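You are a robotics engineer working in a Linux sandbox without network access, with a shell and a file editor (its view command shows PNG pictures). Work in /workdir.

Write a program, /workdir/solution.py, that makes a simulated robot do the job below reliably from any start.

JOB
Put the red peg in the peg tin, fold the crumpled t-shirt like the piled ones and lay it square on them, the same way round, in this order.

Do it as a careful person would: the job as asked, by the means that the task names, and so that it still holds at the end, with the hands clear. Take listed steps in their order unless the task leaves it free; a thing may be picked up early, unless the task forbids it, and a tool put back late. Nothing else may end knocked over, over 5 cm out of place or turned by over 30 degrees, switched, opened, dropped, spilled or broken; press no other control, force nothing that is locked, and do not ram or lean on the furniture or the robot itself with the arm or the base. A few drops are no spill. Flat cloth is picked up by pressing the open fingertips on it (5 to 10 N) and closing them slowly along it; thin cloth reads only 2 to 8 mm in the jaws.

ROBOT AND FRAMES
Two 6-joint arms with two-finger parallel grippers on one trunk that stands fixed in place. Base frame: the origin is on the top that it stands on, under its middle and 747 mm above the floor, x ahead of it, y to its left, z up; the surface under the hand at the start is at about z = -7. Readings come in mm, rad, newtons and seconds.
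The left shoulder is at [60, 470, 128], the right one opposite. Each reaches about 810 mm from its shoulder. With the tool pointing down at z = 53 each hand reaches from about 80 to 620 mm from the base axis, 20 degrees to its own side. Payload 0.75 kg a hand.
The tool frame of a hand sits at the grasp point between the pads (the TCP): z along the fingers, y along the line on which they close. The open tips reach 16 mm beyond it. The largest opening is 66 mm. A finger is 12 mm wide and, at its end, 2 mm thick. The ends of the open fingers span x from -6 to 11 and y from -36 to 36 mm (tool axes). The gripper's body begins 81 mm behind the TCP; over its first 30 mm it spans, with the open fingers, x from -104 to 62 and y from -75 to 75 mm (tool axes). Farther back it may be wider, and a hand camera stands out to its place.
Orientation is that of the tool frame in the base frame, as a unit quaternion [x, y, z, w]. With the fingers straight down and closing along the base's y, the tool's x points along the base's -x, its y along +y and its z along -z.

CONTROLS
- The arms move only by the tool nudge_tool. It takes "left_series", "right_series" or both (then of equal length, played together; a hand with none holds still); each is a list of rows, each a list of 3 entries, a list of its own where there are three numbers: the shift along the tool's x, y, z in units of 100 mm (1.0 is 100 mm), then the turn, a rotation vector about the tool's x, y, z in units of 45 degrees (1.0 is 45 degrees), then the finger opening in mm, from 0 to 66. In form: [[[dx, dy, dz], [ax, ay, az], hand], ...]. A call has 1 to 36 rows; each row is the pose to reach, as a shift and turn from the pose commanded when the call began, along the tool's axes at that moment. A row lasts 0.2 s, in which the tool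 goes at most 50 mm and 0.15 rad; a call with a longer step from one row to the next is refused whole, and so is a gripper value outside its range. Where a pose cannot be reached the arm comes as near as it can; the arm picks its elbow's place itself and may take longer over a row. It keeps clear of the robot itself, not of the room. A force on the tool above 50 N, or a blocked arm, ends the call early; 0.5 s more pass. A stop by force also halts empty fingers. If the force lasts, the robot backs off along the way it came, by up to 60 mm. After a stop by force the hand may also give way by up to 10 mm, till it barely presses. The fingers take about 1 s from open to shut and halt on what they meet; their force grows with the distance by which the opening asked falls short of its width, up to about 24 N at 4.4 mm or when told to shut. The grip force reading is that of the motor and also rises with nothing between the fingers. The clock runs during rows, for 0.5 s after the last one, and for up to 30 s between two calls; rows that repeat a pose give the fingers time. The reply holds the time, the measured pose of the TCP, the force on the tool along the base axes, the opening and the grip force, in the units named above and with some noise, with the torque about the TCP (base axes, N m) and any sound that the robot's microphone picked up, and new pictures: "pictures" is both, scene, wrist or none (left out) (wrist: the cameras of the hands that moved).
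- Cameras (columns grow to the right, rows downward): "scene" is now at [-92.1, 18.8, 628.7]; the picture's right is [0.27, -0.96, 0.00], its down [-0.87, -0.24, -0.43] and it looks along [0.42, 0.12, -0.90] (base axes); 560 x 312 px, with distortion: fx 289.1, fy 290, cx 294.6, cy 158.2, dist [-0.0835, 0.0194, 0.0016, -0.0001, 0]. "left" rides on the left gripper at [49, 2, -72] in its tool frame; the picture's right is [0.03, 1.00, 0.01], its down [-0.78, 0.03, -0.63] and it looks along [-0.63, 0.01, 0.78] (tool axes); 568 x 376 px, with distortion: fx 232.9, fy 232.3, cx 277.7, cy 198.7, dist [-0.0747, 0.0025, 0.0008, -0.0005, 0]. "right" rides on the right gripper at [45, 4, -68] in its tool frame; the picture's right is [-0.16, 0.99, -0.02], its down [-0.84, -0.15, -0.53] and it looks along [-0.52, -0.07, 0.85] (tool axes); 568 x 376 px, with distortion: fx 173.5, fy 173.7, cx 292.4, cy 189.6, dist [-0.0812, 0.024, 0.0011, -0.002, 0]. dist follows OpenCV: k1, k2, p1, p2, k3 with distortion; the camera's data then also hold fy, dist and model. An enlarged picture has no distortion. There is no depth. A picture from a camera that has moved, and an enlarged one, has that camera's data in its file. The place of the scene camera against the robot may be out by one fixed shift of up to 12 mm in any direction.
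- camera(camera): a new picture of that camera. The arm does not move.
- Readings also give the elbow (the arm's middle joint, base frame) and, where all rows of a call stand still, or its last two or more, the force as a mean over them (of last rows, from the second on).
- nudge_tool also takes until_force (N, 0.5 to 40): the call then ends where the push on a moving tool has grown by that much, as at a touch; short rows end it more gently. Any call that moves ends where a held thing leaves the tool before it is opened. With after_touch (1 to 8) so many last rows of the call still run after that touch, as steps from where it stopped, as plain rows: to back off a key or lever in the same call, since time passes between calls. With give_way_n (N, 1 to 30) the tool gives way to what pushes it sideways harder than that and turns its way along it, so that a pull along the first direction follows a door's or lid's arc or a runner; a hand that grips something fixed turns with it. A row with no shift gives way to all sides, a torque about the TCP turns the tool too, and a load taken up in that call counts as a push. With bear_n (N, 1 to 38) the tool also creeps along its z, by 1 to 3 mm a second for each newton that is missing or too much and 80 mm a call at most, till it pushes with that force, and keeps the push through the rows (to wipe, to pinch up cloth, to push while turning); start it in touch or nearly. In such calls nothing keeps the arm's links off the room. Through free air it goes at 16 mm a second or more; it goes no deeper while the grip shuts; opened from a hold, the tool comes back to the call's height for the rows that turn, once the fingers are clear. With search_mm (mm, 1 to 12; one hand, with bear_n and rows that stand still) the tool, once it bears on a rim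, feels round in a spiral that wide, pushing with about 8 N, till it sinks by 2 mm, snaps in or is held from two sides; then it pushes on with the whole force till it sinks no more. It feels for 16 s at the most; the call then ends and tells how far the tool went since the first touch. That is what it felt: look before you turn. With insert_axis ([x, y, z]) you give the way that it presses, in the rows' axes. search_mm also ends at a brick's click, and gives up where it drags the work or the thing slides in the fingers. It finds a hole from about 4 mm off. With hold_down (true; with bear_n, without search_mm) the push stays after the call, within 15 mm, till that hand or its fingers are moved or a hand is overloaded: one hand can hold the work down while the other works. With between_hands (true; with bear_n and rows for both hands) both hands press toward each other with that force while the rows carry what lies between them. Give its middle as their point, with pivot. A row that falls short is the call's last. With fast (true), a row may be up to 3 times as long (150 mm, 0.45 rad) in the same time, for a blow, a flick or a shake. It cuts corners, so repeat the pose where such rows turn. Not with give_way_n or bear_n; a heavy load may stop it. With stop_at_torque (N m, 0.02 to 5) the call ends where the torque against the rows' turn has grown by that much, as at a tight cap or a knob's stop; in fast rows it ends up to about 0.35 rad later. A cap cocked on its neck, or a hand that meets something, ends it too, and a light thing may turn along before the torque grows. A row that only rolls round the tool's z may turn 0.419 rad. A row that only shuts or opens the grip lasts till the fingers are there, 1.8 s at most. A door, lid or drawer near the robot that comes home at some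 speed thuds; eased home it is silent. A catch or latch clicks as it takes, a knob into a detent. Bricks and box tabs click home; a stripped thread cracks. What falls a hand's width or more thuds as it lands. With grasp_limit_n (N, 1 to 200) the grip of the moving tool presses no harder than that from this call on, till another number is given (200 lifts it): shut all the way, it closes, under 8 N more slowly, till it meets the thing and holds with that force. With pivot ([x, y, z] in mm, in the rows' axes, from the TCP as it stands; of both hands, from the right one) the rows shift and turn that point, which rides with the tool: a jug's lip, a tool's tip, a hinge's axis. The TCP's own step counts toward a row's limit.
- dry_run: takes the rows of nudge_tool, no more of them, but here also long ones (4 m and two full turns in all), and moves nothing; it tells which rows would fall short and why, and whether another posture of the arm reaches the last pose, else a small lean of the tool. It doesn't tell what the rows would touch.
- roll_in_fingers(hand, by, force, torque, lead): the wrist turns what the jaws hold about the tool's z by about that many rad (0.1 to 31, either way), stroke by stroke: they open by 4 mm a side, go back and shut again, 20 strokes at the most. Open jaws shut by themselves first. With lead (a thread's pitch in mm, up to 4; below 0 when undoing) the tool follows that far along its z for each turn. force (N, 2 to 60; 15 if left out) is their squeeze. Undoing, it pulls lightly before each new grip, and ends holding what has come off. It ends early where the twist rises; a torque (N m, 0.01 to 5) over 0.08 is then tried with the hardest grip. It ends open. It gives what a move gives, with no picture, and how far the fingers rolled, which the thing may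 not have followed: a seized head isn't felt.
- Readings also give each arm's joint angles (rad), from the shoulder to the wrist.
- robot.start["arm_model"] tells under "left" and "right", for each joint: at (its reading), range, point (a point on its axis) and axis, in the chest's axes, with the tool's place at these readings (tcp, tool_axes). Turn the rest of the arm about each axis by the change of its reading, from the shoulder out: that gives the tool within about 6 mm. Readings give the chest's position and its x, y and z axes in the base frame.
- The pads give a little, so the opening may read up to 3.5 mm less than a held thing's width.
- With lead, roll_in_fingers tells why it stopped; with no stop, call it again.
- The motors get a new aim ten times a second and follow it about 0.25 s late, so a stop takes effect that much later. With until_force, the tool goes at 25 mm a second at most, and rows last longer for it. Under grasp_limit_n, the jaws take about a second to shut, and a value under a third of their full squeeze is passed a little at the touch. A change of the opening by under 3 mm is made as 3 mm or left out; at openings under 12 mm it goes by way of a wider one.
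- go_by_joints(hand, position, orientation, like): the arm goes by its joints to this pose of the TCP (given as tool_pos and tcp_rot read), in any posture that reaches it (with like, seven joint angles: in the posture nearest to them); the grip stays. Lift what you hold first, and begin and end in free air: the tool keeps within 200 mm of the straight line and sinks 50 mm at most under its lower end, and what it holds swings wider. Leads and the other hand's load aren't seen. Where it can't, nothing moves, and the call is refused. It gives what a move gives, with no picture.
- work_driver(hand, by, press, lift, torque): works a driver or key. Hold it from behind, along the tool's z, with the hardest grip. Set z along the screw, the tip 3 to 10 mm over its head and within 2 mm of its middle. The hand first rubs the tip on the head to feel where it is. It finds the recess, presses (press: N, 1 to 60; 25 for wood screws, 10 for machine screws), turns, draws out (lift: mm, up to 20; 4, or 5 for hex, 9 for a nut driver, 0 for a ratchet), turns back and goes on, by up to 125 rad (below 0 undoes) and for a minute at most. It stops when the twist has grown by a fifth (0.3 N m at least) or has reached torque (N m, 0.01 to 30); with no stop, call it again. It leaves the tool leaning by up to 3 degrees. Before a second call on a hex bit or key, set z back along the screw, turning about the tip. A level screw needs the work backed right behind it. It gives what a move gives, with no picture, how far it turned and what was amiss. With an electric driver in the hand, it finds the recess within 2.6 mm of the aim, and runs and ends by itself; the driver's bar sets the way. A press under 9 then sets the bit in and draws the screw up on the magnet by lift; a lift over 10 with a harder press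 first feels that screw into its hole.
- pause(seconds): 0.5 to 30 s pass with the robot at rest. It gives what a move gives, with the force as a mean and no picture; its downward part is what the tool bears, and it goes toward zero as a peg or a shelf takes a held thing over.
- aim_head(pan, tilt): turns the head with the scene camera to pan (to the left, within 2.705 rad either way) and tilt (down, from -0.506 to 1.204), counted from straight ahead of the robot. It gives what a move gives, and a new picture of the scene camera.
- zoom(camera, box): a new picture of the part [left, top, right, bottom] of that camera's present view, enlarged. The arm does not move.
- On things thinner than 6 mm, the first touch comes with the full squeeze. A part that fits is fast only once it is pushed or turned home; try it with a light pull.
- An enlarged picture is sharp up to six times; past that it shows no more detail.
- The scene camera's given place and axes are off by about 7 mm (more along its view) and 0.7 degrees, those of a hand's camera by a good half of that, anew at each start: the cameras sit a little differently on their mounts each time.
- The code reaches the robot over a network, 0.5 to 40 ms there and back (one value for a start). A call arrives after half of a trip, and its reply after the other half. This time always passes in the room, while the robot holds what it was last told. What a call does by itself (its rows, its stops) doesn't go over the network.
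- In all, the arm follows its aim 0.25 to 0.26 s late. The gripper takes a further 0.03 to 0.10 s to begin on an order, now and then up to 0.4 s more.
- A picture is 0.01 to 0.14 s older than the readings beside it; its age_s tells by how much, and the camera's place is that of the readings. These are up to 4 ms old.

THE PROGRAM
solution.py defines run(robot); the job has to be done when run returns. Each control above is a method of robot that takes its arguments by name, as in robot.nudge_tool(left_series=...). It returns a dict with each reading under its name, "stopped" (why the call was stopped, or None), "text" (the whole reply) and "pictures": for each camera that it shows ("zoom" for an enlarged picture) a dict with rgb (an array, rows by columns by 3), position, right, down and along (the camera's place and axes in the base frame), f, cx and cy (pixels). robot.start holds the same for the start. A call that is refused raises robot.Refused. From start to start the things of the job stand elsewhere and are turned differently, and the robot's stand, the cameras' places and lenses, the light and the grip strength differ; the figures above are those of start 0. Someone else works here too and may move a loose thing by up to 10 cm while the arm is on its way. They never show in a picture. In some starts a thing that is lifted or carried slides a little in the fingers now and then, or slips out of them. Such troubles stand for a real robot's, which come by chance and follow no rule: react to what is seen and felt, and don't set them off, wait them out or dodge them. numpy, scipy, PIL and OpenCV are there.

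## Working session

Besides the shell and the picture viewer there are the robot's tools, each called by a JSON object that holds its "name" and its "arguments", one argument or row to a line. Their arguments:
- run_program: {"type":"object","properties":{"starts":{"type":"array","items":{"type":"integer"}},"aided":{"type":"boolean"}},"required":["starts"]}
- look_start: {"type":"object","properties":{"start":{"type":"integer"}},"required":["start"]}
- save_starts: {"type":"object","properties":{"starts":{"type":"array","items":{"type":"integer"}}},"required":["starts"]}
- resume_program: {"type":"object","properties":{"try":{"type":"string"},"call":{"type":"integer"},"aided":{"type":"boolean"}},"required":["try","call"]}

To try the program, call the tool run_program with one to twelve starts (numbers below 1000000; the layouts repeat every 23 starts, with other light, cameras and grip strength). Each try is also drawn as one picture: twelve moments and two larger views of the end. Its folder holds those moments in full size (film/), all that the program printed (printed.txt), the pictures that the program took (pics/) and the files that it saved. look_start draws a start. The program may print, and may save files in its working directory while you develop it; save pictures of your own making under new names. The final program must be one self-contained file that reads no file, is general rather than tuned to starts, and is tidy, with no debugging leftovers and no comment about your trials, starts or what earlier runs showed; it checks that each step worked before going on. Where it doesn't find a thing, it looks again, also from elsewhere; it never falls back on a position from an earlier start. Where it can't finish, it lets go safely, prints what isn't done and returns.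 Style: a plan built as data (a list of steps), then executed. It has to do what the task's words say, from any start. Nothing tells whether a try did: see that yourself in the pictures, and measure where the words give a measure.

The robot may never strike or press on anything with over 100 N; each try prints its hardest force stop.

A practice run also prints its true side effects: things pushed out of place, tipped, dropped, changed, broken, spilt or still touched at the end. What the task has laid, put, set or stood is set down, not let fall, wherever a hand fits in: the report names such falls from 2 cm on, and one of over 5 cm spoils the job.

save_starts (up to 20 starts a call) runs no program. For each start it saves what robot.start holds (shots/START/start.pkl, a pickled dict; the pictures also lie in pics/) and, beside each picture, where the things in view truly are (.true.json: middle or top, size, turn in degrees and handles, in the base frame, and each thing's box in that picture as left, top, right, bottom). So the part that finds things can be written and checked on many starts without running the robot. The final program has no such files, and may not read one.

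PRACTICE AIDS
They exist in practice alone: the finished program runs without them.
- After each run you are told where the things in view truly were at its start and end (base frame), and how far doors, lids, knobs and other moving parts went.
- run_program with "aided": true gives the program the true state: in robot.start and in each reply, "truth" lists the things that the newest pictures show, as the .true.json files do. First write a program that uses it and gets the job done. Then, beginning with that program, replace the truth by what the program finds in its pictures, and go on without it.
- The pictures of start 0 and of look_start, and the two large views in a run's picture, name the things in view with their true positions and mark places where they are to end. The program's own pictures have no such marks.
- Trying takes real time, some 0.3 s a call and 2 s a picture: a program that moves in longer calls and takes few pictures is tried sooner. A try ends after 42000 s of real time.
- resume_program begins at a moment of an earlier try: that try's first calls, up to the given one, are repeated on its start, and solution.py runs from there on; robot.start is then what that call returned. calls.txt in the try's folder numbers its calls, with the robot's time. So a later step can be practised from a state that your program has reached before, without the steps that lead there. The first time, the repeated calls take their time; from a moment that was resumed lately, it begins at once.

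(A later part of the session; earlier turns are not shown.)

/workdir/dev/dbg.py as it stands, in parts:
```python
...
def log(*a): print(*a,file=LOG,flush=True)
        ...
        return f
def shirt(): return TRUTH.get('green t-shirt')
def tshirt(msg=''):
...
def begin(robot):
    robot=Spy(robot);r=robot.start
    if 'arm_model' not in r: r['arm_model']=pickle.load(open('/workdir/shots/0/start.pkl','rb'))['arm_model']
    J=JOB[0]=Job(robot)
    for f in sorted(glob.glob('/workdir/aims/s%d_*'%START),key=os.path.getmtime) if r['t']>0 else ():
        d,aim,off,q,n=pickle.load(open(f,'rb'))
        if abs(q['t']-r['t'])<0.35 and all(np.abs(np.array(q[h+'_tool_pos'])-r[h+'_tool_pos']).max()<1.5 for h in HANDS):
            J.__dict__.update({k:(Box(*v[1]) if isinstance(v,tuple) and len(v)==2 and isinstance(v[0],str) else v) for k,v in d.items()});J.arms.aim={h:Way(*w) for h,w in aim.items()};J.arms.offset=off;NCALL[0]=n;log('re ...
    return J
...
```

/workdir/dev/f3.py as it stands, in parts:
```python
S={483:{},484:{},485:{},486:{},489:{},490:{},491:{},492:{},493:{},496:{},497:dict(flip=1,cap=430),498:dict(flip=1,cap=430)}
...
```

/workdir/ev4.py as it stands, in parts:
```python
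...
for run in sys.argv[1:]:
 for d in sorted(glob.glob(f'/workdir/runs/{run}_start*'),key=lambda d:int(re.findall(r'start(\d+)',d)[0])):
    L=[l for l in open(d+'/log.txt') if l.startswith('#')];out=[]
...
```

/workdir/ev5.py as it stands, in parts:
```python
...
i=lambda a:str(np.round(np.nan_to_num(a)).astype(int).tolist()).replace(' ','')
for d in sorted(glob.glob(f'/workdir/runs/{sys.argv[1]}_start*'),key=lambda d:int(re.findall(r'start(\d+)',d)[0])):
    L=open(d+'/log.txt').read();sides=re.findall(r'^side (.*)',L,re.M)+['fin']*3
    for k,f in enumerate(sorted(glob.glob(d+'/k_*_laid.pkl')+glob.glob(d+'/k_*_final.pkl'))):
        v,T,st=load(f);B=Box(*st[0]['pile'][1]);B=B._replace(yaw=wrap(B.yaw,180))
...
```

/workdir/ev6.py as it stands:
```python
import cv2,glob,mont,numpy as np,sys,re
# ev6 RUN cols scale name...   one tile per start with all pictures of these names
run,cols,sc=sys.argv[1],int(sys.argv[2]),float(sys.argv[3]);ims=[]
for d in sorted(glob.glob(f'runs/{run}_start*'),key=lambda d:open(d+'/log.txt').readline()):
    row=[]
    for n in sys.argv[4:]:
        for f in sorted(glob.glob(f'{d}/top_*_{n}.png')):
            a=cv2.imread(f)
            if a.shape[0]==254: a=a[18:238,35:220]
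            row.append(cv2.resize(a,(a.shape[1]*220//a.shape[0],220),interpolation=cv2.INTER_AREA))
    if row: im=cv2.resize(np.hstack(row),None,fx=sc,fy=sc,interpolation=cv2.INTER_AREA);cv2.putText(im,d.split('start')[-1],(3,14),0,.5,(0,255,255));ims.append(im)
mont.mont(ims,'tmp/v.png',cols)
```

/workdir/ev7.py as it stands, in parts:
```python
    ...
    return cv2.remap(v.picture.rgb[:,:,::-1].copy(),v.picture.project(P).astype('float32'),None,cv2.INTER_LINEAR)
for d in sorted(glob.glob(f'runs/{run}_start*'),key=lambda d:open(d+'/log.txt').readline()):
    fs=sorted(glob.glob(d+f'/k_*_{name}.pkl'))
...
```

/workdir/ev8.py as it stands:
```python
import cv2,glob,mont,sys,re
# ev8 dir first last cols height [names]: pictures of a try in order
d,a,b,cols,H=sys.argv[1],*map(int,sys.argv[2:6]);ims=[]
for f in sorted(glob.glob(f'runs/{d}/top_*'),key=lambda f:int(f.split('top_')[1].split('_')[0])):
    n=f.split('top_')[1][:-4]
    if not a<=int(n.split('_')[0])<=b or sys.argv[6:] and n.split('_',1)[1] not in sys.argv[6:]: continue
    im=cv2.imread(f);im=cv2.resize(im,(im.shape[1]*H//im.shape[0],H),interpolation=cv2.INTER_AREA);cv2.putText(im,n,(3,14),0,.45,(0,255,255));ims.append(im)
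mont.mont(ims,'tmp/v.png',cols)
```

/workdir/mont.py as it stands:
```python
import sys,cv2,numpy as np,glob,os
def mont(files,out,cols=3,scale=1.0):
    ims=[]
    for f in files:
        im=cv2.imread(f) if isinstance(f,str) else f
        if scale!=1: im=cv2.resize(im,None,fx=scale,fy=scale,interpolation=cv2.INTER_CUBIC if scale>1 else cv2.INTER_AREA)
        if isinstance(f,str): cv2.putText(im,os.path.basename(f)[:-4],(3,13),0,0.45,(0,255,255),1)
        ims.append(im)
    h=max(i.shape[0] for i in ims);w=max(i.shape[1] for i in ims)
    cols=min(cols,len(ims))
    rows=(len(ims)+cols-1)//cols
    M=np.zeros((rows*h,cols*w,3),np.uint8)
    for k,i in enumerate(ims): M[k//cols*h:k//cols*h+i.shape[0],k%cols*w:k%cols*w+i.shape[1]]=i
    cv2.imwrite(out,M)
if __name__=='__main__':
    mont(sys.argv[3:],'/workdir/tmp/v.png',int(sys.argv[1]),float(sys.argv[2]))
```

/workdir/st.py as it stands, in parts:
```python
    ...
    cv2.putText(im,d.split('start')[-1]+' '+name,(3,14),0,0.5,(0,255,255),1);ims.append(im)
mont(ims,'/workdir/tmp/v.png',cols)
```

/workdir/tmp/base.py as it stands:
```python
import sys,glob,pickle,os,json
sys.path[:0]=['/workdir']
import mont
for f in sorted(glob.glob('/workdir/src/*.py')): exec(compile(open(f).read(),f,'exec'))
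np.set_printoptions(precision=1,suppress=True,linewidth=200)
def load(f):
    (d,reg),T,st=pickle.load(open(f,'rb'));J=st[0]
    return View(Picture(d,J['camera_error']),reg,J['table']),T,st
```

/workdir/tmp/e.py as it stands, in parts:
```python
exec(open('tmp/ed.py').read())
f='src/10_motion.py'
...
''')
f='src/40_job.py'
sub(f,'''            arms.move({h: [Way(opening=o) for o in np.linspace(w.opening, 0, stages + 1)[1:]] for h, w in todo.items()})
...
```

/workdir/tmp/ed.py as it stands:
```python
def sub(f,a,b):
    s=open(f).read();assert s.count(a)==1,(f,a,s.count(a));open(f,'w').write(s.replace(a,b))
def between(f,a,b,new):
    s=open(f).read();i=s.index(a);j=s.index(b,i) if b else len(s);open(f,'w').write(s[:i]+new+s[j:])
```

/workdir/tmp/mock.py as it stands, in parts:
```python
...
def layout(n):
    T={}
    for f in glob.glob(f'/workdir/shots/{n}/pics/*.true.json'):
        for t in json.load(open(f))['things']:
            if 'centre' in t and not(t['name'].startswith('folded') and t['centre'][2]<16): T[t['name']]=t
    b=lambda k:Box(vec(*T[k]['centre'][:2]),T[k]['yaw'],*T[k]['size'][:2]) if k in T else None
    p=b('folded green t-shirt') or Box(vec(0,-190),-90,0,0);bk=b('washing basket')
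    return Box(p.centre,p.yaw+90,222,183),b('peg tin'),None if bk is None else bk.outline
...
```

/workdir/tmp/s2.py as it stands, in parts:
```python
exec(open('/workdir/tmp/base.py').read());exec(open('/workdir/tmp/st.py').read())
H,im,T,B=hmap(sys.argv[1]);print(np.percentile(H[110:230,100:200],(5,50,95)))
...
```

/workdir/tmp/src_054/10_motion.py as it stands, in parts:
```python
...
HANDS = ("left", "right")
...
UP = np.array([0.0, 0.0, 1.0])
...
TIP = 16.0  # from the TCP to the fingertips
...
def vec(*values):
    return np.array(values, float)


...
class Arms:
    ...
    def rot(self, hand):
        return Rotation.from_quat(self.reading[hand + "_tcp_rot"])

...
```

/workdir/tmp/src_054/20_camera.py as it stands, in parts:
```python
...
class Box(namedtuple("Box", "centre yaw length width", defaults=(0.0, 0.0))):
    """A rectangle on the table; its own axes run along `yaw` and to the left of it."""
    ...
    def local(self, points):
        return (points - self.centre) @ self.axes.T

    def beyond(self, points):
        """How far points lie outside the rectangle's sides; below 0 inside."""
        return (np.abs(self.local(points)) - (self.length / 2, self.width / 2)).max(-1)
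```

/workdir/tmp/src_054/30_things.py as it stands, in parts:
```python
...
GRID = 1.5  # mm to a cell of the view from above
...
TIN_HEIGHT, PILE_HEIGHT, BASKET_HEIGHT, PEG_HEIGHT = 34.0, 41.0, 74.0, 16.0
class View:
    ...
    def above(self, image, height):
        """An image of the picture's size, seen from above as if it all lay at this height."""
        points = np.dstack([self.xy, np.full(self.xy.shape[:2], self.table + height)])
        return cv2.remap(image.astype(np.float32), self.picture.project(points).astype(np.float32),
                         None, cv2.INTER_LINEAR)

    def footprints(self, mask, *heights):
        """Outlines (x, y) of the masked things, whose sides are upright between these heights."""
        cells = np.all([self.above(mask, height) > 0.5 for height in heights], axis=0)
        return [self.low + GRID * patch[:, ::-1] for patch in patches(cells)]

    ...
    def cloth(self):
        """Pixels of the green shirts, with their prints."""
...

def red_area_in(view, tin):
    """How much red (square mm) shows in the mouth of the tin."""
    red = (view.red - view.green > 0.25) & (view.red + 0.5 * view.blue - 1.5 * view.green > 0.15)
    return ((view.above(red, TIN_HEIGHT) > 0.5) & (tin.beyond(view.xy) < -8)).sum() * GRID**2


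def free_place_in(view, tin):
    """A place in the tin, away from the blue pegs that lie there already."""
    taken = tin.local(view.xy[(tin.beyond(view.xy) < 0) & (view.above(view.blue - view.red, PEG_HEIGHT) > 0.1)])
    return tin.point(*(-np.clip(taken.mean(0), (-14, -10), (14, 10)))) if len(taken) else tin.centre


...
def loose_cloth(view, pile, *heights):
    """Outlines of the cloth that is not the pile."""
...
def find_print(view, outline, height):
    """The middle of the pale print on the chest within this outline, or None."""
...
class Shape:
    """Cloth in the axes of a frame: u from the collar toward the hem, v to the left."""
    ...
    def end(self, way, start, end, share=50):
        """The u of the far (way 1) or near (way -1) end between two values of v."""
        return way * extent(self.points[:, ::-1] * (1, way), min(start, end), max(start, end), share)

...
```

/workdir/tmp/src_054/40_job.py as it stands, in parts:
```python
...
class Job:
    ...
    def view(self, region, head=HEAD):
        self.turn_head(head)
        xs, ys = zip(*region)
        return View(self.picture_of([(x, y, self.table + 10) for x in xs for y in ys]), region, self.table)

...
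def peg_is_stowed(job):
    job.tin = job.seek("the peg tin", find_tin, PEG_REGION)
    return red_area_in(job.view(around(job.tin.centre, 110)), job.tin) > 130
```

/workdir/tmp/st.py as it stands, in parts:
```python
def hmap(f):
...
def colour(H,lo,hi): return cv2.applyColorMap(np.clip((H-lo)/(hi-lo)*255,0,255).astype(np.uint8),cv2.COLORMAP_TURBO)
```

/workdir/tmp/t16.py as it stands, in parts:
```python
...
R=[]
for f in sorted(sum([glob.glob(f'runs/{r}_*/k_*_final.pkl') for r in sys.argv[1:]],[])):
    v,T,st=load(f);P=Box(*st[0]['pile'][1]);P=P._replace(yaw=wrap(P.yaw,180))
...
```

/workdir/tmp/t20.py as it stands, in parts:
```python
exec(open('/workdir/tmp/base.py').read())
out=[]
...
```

```bash
cd /workdir; python3 - <<'E'
exec(open('tmp/ed.py').read())
between('src/30_things.py','def red_area_in','def free_place_in','''def red_area_in(view, tin):
    """How much (square mm) of the mouth of the tin is clearly redder than the tin itself."""
    warmth, depth = (view.above(tint, TIN_HEIGHT)[tin.beyond(view.xy) < -8]
                     for tint in (view.red - view.green, view.red + 0.5 * view.blue - 1.5 * view.green))
    return ((warmth > np.median(warmth) + 0.25) & (depth > np.median(depth) + 0.35)).sum() * GRID**2


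''')
sub('src/40_job.py','job.tin) > 130','job.tin) > 55')
E
cat > ev9.py <<'E'
exec(open('/workdir/tmp/base.py').read());exec(open('/workdir/tmp/st.py').read())
ims=[]
for d in sorted(glob.glob(f'runs/{sys.argv[1]}_start*'),key=lambda d:open(d+'/log.txt').readline()):
    for f in sorted(glob.glob(d+'/k_*_scan.pkl')):
        H,im,T,B=hmap(f);t=np.hstack([im[25:-25,25:-25,::-1],colour(H,40,100)[25:-25,25:-25]]).copy()
        t=cv2.resize(t,None,fx=.75,fy=.75,interpolation=cv2.INTER_AREA)
        cv2.putText(t,d.split('start')[-1],(3,14),0,.5,(0,255,255));ims.append(t)
mont.mont(ims,'tmp/v.png',int(sys.argv[2]))
E
python3 ev9.py 054 4
```

```text
(no output)
```

View /workdir/tmp/v.png

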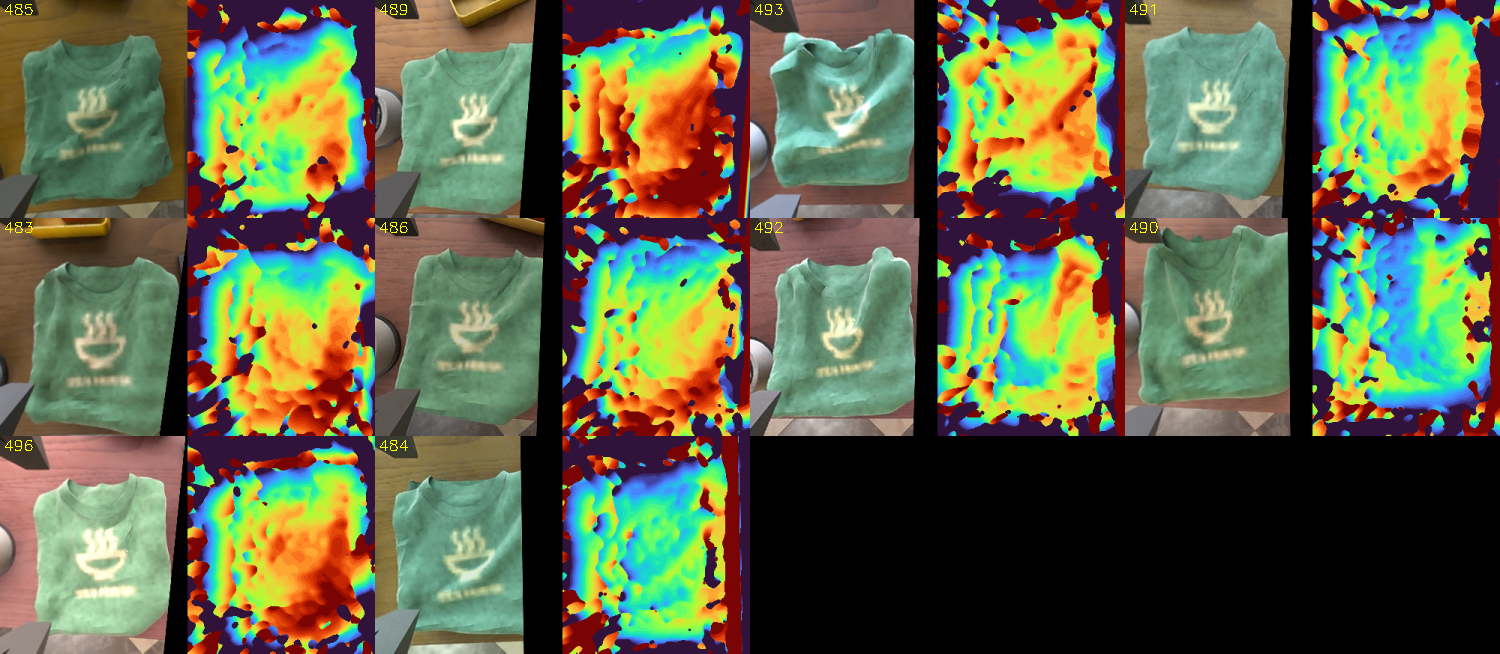

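```bash
cd /workdir; python3 ev6.py 054 2 0.85 laid final
```

```text
(no output)
```

View /workdir/tmp/v.png

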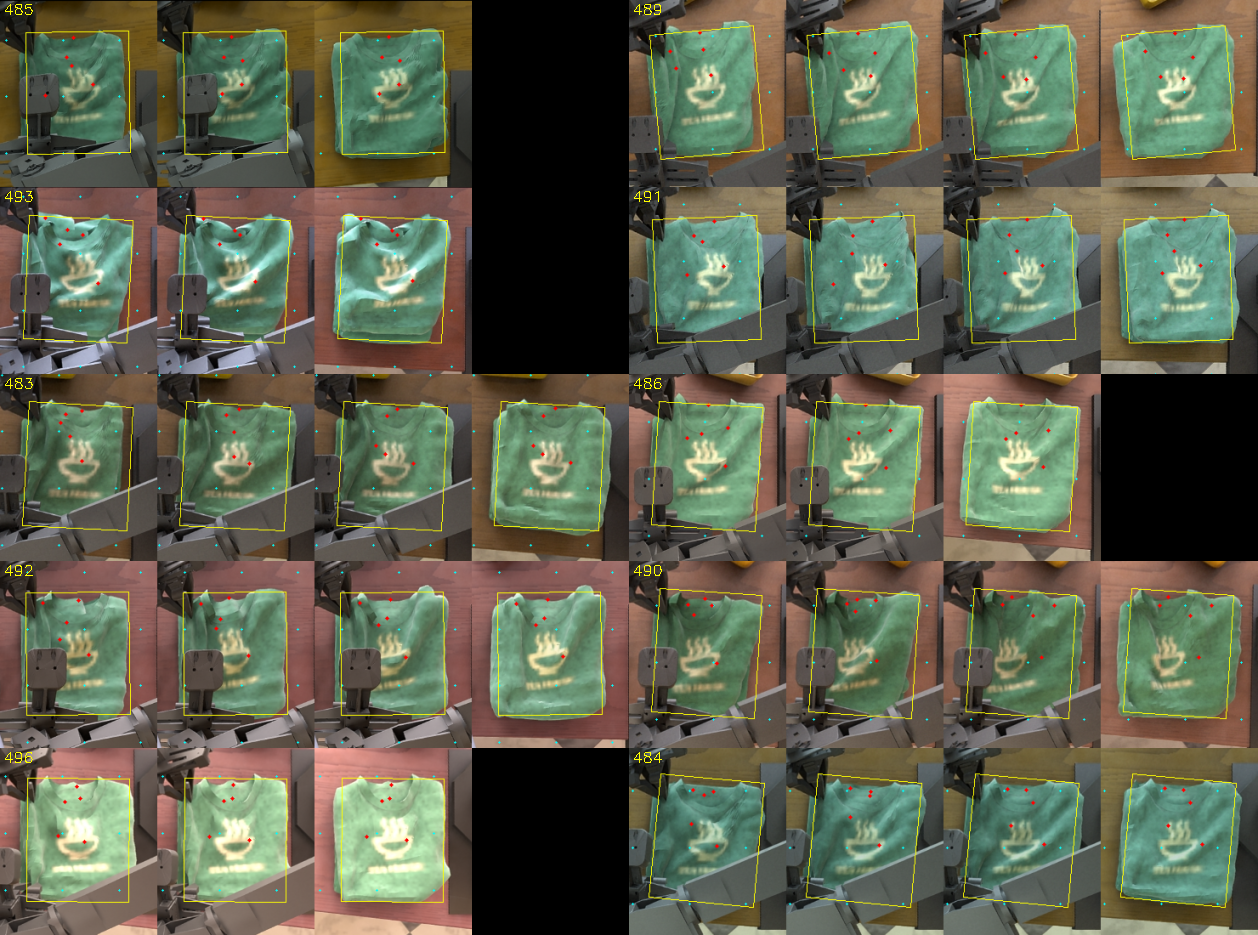

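```bash
cd /workdir; ls runs/054_start493 | grep top_ | tr '\n' ' '; ls runs/054_start497 | grep top_ | tr '\n' ' '; python3 ev6.py 054 2 0.9 see_front
```

```text
top_01_take_sleeves.png top_02_take_sleeves.png top_03_open_hem.png top_04_pinch_hem.png top_05_turn_face_up.png top_06_see_front.png top_07_halfhang.png top_08_see_front.png top_09_see_front.png top_10_over.png top_11_laid.png top_12_over.png top_13_laid.png top_14_final.png top_16_side.png top_01_take_sleeves.png top_02_take_sleeves.png top_03_open_hem.png top_04_pinch_hem.png top_05_pinch_hem.png top_06_pinch_hem.png top_07_turn_face_up.png top_08_pinch_hem.png top_09_pinch_hem.png top_10_turn_face_up.png top_11_pinch_hem.png top_12_take_sleeves.png top_13_take_sleeves.png top_14_open_hem.png top_15_pinch_hem.png top_16_turn_face_up.png top_17_pinch_hem.png top_18_pinch_hem.png 
```

View /workdir/tmp/v.png

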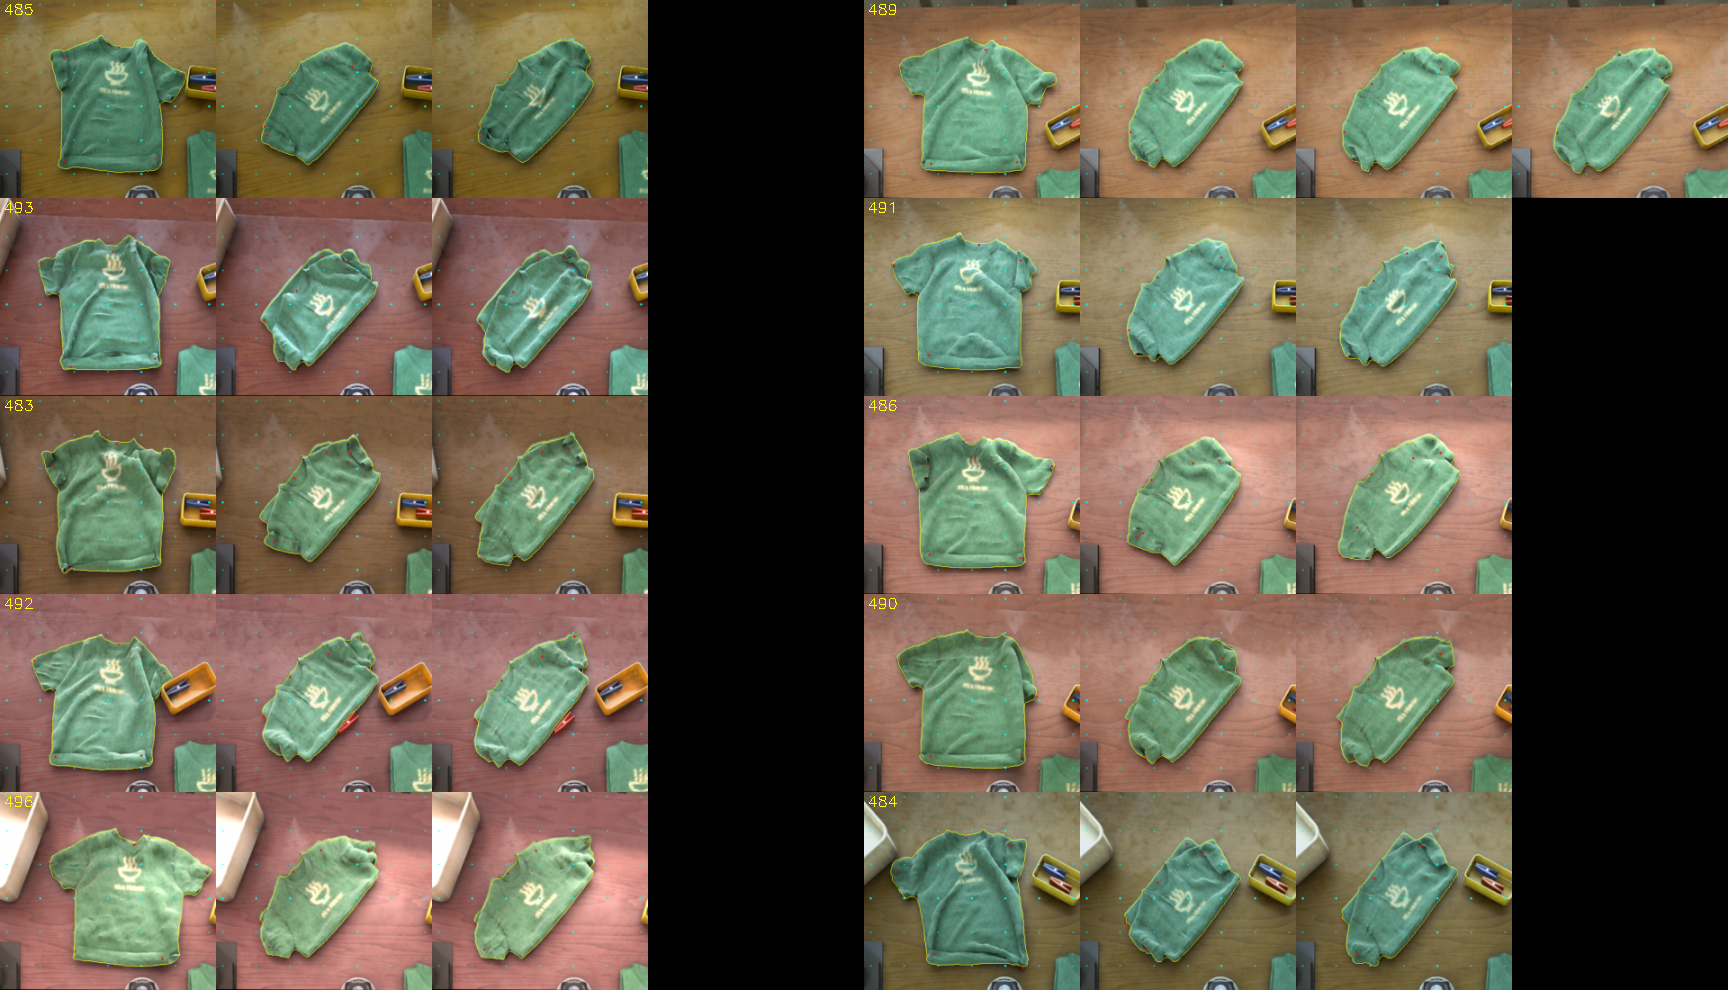

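```bash
cd /workdir; python3 ev8.py 054_start497 3 18 8 240; cp tmp/v.png tmp/v1.png; python3 ev8.py 054_start498 3 18 8 240; python3 -c "
import cv2,mont
mont.mont([cv2.imread('tmp/v1.png'),cv2.imread('tmp/v.png')],'tmp/v.png',1)
a=cv2.imread('tmp/v.png');print(a.shape);cv2.imwrite('tmp/v.png',cv2.resize(a,None,fx=.8,fy=.8,interpolation=cv2.INTER_AREA))"; awk '/== lay_by_hem/{f=1} f' runs/054_start498/log.txt | grep -v '^   shirt' | head -70 | cut -c1-190
```

```text
(960, 2096, 3)
== lay_by_hem: resume at call 103 t=155.7 real=1501
hem [121.5 -40. ] [126.  273.5] 314 129687.75
#105 t=158.9 pinch>hover l[157 246  17] o42.0 F[ 0 -2  4] r[153 -12  19] o42.0 F[1 1 3] 
#106 t=159.7 pinch>hover l[151 252   7] o42.0 F[ 2 -1  5] r[149 -18   7] o42.0 F[1 1 4] 
#108 t=162.1 bear>press r[149 -16   4] o41.6 F[ 2  3 10] 
#109 t=164.4 bear>press l[152 250   3] o41.6 F[ 2  2 11] 
#110 t=171.9 pinch_hem>pinch l[151 248   3] o4.2 F[0 0 9] r[149 -12   4] o7.0 F[1 3 9] 
#111 t=173.0 pinch_hem>pinch l[148 253  25] o4.2 F[ 2 -4 -5] r[145 -21  14] o6.6 F[ 0  5 -5] 
   bite 3 {'right': 6.6, 'left': 4.2}
#112 t=176.1 carry>guide l[344 233 469] o3.8 F[-3  3 -9] r[345  -5 464] o4.2 F[-1  1 -6] 
#113 t=181.8 carry>guide l[448  41  28] o3.8 F[-15  15  -1] r[211  48  20] o3.8 F[ 6 18  0] 
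#114 t=183.1 release_hem>grip l[448  41  29] o21.7 F[-14  16  -1] r[211  48  20] o22.0 F[-2 -8  0] 
#115 t=183.9 turn_face_up>release_hem l[469  41  32] o21.7 F[-13  12  -1] r[191  46  22] o22.0 F[ 5 17 -2] 
#116 t=189.6 release_hem>park l[309 434 187] o21.7 F[ 7 -2  2] r[ 298 -439  182] o22.0 F[4 3 1] 
hem [498.  32.] [184.5  39.5] 314 72488.25
#118 t=193.2 pinch>hover l[215  60  20] o41.6 F[2 0 3] r[485  54  25] o42.0 F[3 3 4] 
#119 t=193.9 pinch>hover l[209  61   8] o41.6 F[ 1 -2  5] r[482  57  12] o41.6 F[8 6 8] 
#121 t=196.3 bear>press r[482  59  12] o42.0 F[10  8 10] 
#122 t=198.6 bear>press l[209  61   4] o42.0 F[ 2  0 10] 
#123 t=207.5 pinch_hem>pinch l[208  59   4] o8.0 F[ 2 -2  9] r[473  65  12] o0.0 F[1 2 8] 
#124 t=208.7 pinch_hem>pinch l[205  70  13] o7.7 F[ 0  0 -6] r[468  59  13] o0.0 F[-1  0 -2] 
   bite 3 {'right': 0.0, 'left': 7.7}
#125 t=210.6 bear>press r[471  61   7] o0.0 F[3 3 4] 
#126 t=212.1 pinch_hem>pinch r[471  61   7] o42.0 F[-1  0  0] 
#127 t=213.0 pinch>hover r[478  65  21] o42.0 F[-7 -6  2] 
#128 t=213.8 pinch>hover r[479  65  10] o42.0 F[0 0 3] 
#129 t=216.3 bear>press r[481  67   9] o42.3 F[-12 -12  10] 
#130 t=218.4 pinch_hem>pinch r[479  71   8] o0.0 F[-10  -8   8] 
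#131 t=219.5 pinch_hem>pinch r[474  64   8] o0.0 F[ 3  3 -1] 
   bite 2 {'right': 0.0}
#132 t=221.4 bear>press r[477  67   8] o0.0 F[3 4 7] 
#133 t=223.2 pinch_hem>pinch r[479  67   9] o42.0 F[-2 -3  1] 
#134 t=224.1 pinch>hover r[482  66  16] o42.0 F[-14 -13   1] 
#135 t=224.8 pinch>hover r[479  71  10] o42.0 F[-6 -6  3] 
#136 t=227.5 bear>press r[481  76   9] o42.3 F[-5 -6 10] 
#137 t=229.8 pinch_hem>pinch r[476  82   8] o0.0 F[-5 -5 10] 
#138 t=231.2 pinch_hem>pinch r[472  76   8] o0.0 F[7 7 0] 
   bite 1 {'right': 0.0}
#139 t=233.2 bear>press r[475  78   8] o0.0 F[-2 -1  6] 
#140 t=234.9 pinch_hem>pinch r[477  78   9] o42.3 F[-3 -3  1] 
#141 t=235.8 pinch>hover r[480  78  18] o42.3 F[4 4 3] 
#142 t=236.6 pinch>hover r[478  77  10] o42.3 F[-15 -14   5] 
#143 t=239.5 bear>press r[482  82   9] o42.3 F[-5 -5 12] 
#144 t=242.0 pinch_hem>pinch r[476  87   9] o1.8 F[-12 -10  11] 
#145 t=243.1 pinch_hem>pinch r[473  81   8] o1.8 F[-2 -1  0] 
   bite 0 {'right': 1.8}
#146 t=248.5 carry>guide l[324 234 471] o7.0 F[-5  2 -6] r[327 -10 467] o1.8 F[ 8 11 12] 
#147 t=250.6 carry>guide l[522 232 473] o7.0 F[-10   4 -12] r[519 -14 471] o1.8 F[-12 -11 -11] 
#148 t=254.6 carry>guide l[136 230  26] o7.0 F[ 1 -1  5] r[132  -2  28] o1.8 F[2 3 4] 
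#149 t=255.9 release_hem>grip l[136 230  24] o22.0 F[ 1 -2  4] r[132  -2  27] o21.7 F[0 4 0] 
#150 t=256.6 lay_by_hem>release_hem l[132 252  26] o22.0 F[ 1 -7 -2] r[129 -24  18] o21.7 F[ 1 12 -1] 
#151 t=261.4 release_hem>park l[299 437 184] o22.0 F[-6  0 -5] r[ 290 -442  173] o21.7 F[-6  0 -5] 
== turn_face_up: resume at call 152 t=262.4 real=3660
hem [117.   -2.5] [117. 314.] 316 98276.625
#155 t=265.9 pinch>hover l[148 286  17] o42.0 F[ 0 -1  3] r[147  23  16] o41.6 F[1 2 4] 
#156 t=266.7 pinch>hover l[142 292   7] o42.0 F[ 0 -1  5] r[144  21   8] o42.0 F[1 0 5] 
#158 t=269.1 bear>press r[144  22   6] o41.6 F[ 1  1 10] 
#159 t=271.4 bear>press l[143 291   4] o41.6 F[0 1 9] 
#160 t=279.3 pinch_hem>pinch l[141 291   3] o3.1 F[0 0 6] r[143  24   6] o5.2 F[0 0 9] 
#161 t=280.4 pinch_hem>pinch l[139 297  26] o3.1 F[ 1  0 -5] r[141  14  11] o5.2 F[ 1  0 -6] 
   bite 3 {'right': 5.2, 'left': 3.1}
#162 t=283.8 carry>guide l[343 234 471] o3.1 F[-4  2 -9] r[343  -8 466] o4.5 F[1 2 0] 
#163 t=289.3 carry>guide l[446  40  28] o2.8 F[-14  15  -2] r[209  47  17] o4.2 F[ 4 17 -2] 
#164 t=291.2 release_hem>grip l[448  39  28] o21.7 F[-13  16  -2] r[208  46  17] o22.4 F[1 2 1] 
#165 t=292.0 turn_face_up>release_hem l[469  40  30] o21.7 F[-8  9  0] r[188  44  20] o22.4 F[ 4 16 -1] 
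#166 t=297.5 release_hem>park l[307 436 187] o21.7 F[ 6 -2  3] r[ 297 -440  182] o22.4 F[2 2 2] 
hem [496.5  33.5] [174.   36.5] 323 52940.25
#168 t=301.1 pinch>hover l[203  55  20] o41.6 F[ 1 -2  3] r[481  55  24] o42.3 F[2 3 4] 
#169 t=301.8 pinch>hover l[199  61   7] o41.6 F[ 2 -2  3] r[479  55  11] o42.3 F[-6 -8  6] 
#171 t=304.2 bear>press r[480  57  10] o42.3 F[-10 -12  10] 
```

View /workdir/tmp/v.png

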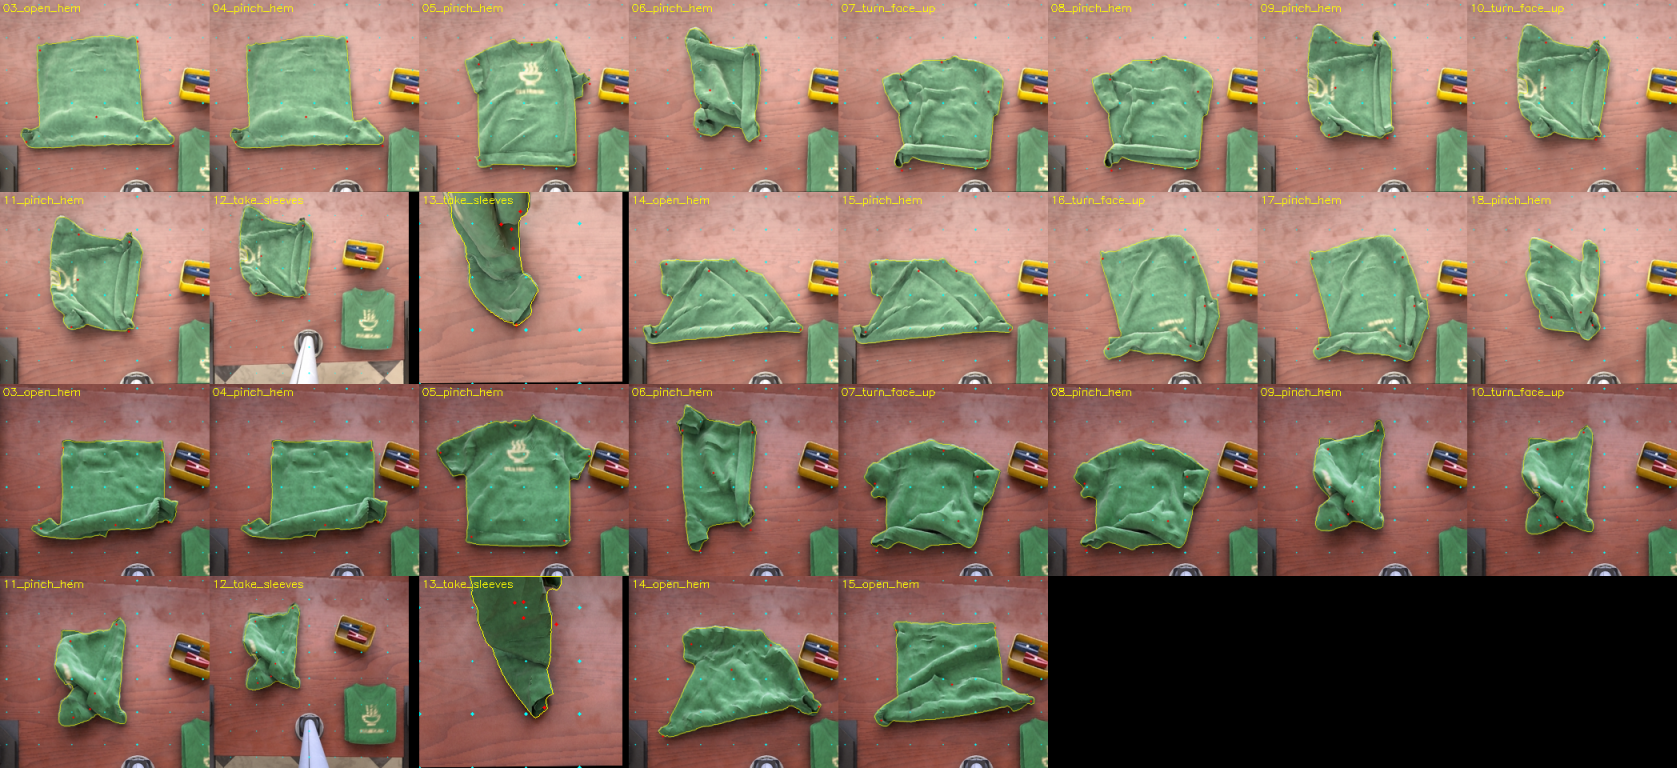

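```bash
cd /workdir; python3 ev8.py 054_start490 6 11 6 330; cp tmp/v.png tmp/v1.png; python3 ev8.py 054_start493 6 11 6 330; python3 -c "
import cv2,mont
mont.mont([cv2.imread('tmp/v1.png'),cv2.imread('tmp/v.png')],'tmp/v.png',1)
a=cv2.imread('tmp/v.png');print(a.shape);cv2.imwrite('tmp/v.png',cv2.resize(a,None,fx=.85,fy=.85,interpolation=cv2.INTER_AREA))"; for s in 490; do awk '/== locate_pile/{f=1} /== take_crease/{f=0} f' runs/054_start$s/log.txt | cut -c1-190; done; for d in runs/054_start*; do echo $d $(awk '/== locate_pile/{f=1} /== take_crease/{f=0} f' $d/log.txt | grep bite); done
```

```text
(660, 2166, 3)
== locate_pile: resume at call 124 t=201.8 real=2075
   shirt see_front [[236, 289, -1], [459, 96, -1], [437, -10, -1], [122, 252, -1], [362, 204, 1]] 0.53 22.0
   length 224 50
#126 t=205.7 pinch>hover l[268 247  16] o50.0 F[2 1 4] r[174 128  18] o49.9 F[1 2 3] 
#127 t=206.5 pinch>hover l[267 247   4] o50.0 F[1 0 3] r[173 128   7] o49.9 F[0 2 4] 
#129 t=209.3 bear>press l[267 245   0] o50.2 F[ 2  2 14] 
#130 t=212.0 bear>press r[173 132   6] o49.9 F[ 0  5 12] 
#131 t=220.4 take_crease>pinch l[267 244   0] o6.5 F[-1  2 14] r[175 131   6] o6.3 F[-1 -6  9] 
#132 t=222.0 take_crease>pinch l[260 250  16] o6.3 F[ 1  0 -6] r[174 123   6] o4.5 F[ 0  0 -4] 
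   bite 3 {'left': 6.3, 'right': 4.5}
runs/054_start483 bite 3 {'left': 6.2, 'right': 6.8}
runs/054_start484 bite 3 {'left': 5.2, 'right': 6.5}
runs/054_start485 bite 3 {'left': 4.5, 'right': 4.9}
runs/054_start486 bite 3 {'left': 4.8, 'right': 6.4}
runs/054_start489 bite 3 {'left': 4.3, 'right': 6.5} bite 2 {'left': 6.5}
runs/054_start490 bite 3 {'left': 6.3, 'right': 4.5}
runs/054_start491 bite 3 {'left': 6.9, 'right': 5.9}
runs/054_start492 bite 3 {'left': 6.4, 'right': 5.3}
runs/054_start493 bite 3 {'left': 6.2, 'right': 5.1}
runs/054_start496 bite 3 {'left': 6.9, 'right': 6.7}
runs/054_start497
runs/054_start498
```

View /workdir/tmp/v.png

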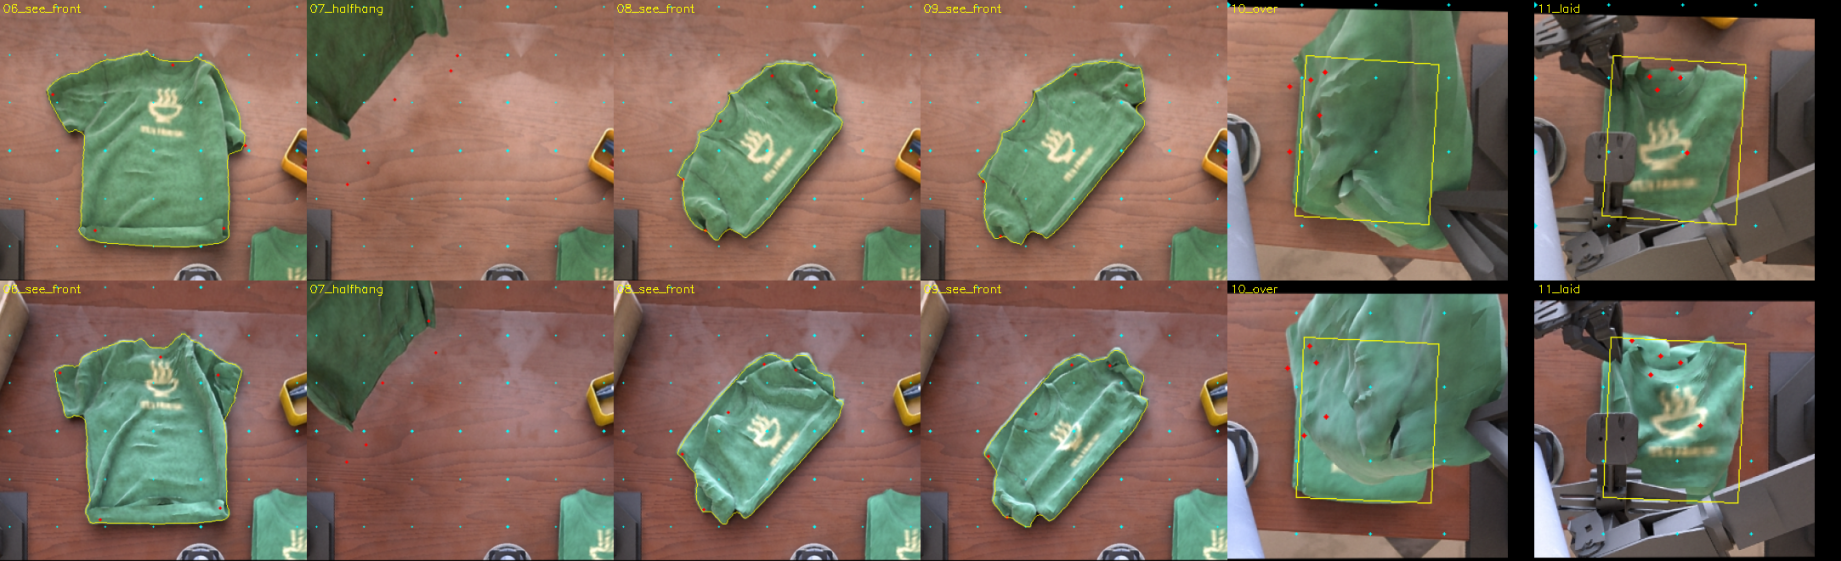

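```bash
cd /workdir; cat > tmp/t22.py <<'E'
exec(open('/workdir/tmp/base.py').read())
import re
i=lambda a:str(np.round(a).astype(int).tolist()).replace(' ','')
for run in sys.argv[1:]:
  for d in sorted(glob.glob(f'/workdir/runs/{run}_start*')):
    ks=sorted(glob.glob(d+'/k_*'),key=lambda f:int(f.split('k_')[-1].split('_')[0]) if f.split('/k_')[-1][0].isdigit() and f.count('k_')==1 else int(f.split('/k_')[-1].split('_')[0]))
    ov=[n for n,f in enumerate(ks) if f.endswith('_over.pkl')]
    if not ov: continue
    hh=[n for n,f in enumerate(ks[:ov[0]]) if 'halfhang' in f][-1]
    v,T,st=load(ks[ov[0]-1]);S=Box(*load(ks[ov[0]])[2][0]['shirt'][1]);t=T['green t-shirt'];B=Box(*st[0]['pile'][1])
    o=loose_cloth(v,B,6)[0];pr=find_print(v,o,10);sh=Shape([o],S)
    s=f"{d.split('/')[-1][9:]} halved: print{i(S.local(pr))} neck{i(S.local(vec(*t['neck'][:2])))} hem{i(S.local(np.array(t['own_corners'])[:2,:2]))} fold{i([sh.end(-1,60,115),sh.end(-1,-20,20),sh.end(-1,-115,-60)])} |"
    p0=load(ks[0])[1]['folded green t-shirt'];P=Box(vec(*p0['centre'][:2]),p0['yaw']+90)
    for f in ks[ov[0]:]:
        if f.endswith(('laid.pkl','final.pkl')):
            v,T,st=load(f);o=v.footprints(v.cloth(),63)[0];pr=find_print(v,o,72)
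            s+=f" n{i(P.local(vec(*T['green t-shirt']['neck'][:2]))[1])} p{None if pr is None else i(B.local(pr)[1])}"
            if 'laid' in f:
                r=st[3];s+=' h'+i([B.local((r[h+'_tool_pos']+TIP*Rotation.from_quat(r[h+'_tcp_rot']).apply(UP)+st[2][h])[:2])[1] for h in HANDS])+';'
            else: break
    print(s,'seen',i(P.local(B.centre)))
E
python3 tmp/t22.py 054 052
```

```text
483 halved: print[-21,0] neck[84,-1] hem[[76,157],[62,-122]] fold[-112,-114,-112] | n-1 p4 h[75,72]; n-1 p8 h[76,75]; n-2 p7 h[75,72]; n-3 p5 seen [3,2]
484 halved: print[-23,0] neck[81,-3] hem[[85,152],[82,-147]] fold[-110,-112,-110] | n0 p4 h[78,77]; n0 p5 h[78,77]; n4 p10 h[79,75]; n4 p4 seen [4,4]
485 halved: print[-16,0] neck[93,11] hem[[62,170],[58,-104]] fold[-117,-121,-117] | n6 p-4 h[78,74]; n5 pNone h[77,74]; n5 p5 seen [5,0]
486 halved: print[-16,0] neck[97,6] hem[[29,155],[33,-109]] fold[-117,-121,-118] | n5 p6 h[71,76]; n5 p7 h[71,77]; n7 p9 seen [2,1]
489 halved: print[-18,0] neck[88,-4] hem[[69,155],[73,-140]] fold[-115,-118,-115] | n5 p3 h[78,74]; n3 p5 h[76,75]; n3 p3 h[77,74]; n-1 p6 seen [1,1]
490 halved: print[-21,0] neck[90,3] hem[[74,154],[69,-141]] fold[-112,-112,-112] | n19 p12 h[79,77]; n27 pNone h[78,77]; n32 pNone h[78,77]; n34 p18 seen [-4,10]
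491 halved: print[-19,0] neck[90,-7] hem[[70,166],[69,-133]] fold[-114,-118,-115] | n-17 p-9 h[79,71]; n-19 p-7 h[77,73]; n-15 p-4 h[78,72]; n-15 p-5 seen [0,0]
492 halved: print[-19,0] neck[96,1] hem[[83,141],[48,-130]] fold[-114,-113,-115] | n-2 pNone h[78,78]; n10 pNone h[78,78]; n2 pNone h[77,78]; n2 p7 seen [0,-1]
493 halved: print[-27,0] neck[69,8] hem[[84,140],[81,-118]] fold[-106,-105,-107] | n-2 p-7 h[78,75]; n-2 p-4 h[77,75]; n-2 p-4 seen [3,3]
496 halved: print[-22,0] neck[91,-1] hem[[70,174],[70,-108]] fold[-111,-113,-111] | n6 pNone h[76,74]; n7 p3 h[76,74]; n6 pNone seen [6,2]
367 halved: print[-24,0] neck[78,-5] hem[[75,172],[88,-130]] fold[-109,-111,-109] | n-16 p-13 h[70,72]; n-17 p-12 seen [-1,0]
379 halved: print[-24,0] neck[87,12] hem[[75,145],[92,-118]] fold[-109,-113,-109] | n-2 p-10 h[75,73]; n-3 p-11 seen [-1,-3]
460 halved: print[-24,0] neck[75,-1] hem[[72,169],[88,-118]] fold[-109,-110,-110] | n-3 p7 h[77,74]; n-4 p3 seen [2,3]
487 halved: print[-19,0] neck[103,13] hem[[60,120],[62,-118]] fold[-114,-116,-115] | n-7 p-1 h[75,74]; n-12 p0 h[75,74]; n-12 p-4 seen [-2,-9]
488 halved: print[-21,0] neck[80,11] hem[[74,139],[64,-142]] fold[-112,-113,-111] | n7 p-4 h[76,71]; n9 p-3 h[76,71]; n4 p-4 h[76,72]; n3 p-5 seen [3,3]
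494 halved: print[-19,0] neck[89,-8] hem[[21,160],[76,-129]] fold[-114,-115,-113] | n-19 pNone h[75,76]; seen [2,-2]
501 halved: print[-18,0] neck[81,-8] hem[[69,137],[30,-127]] fold[-115,-114,-115] | n-13 p-19 h[77,72]; n-24 p-18 h[78,71]; n-25 p-20 seen [4,0]
505 halved: print[-17,0] neck[97,-4] hem[[37,138],[61,-120]] fold[-116,-118,-115] | n-5 p-3 h[76,74]; n-5 p-2 seen [-1,1]
508 halved: print[-20,0] neck[89,-1] hem[[85,136],[56,-109]] fold[-113,-114,-113] | n16 p-10 h[65,73]; n16 p-7 seen [4,1]
513 halved: print[-18,0] neck[84,6] hem[[68,161],[71,-140]] fold[-115,-117,-115] | n8 p-5 h[76,75]; n9 p-2 h[76,74]; n15 p5 h[75,74]; n15 p2 seen [4,10]
519 halved: print[-23,0] neck[80,-8] hem[[81,156],[87,-104]] fold[-110,-114,-110] | n-19 p-3 h[75,75]; n-17 p-5 h[75,75]; n-16 p-4 h[76,75]; n-19 p-5 seen [4,0]
520 halved: print[-17,0] neck[98,0] hem[[75,156],[53,-130]] fold[-116,-118,-116] | n-8 pNone h[75,75]; n-24 pNone h[69,65]; n-23 pNone h[75,77]; n-2 p-26 h[69,65]; n-8 p-24 h[68,67]; n-8 p-22 seen [6,-2]
```

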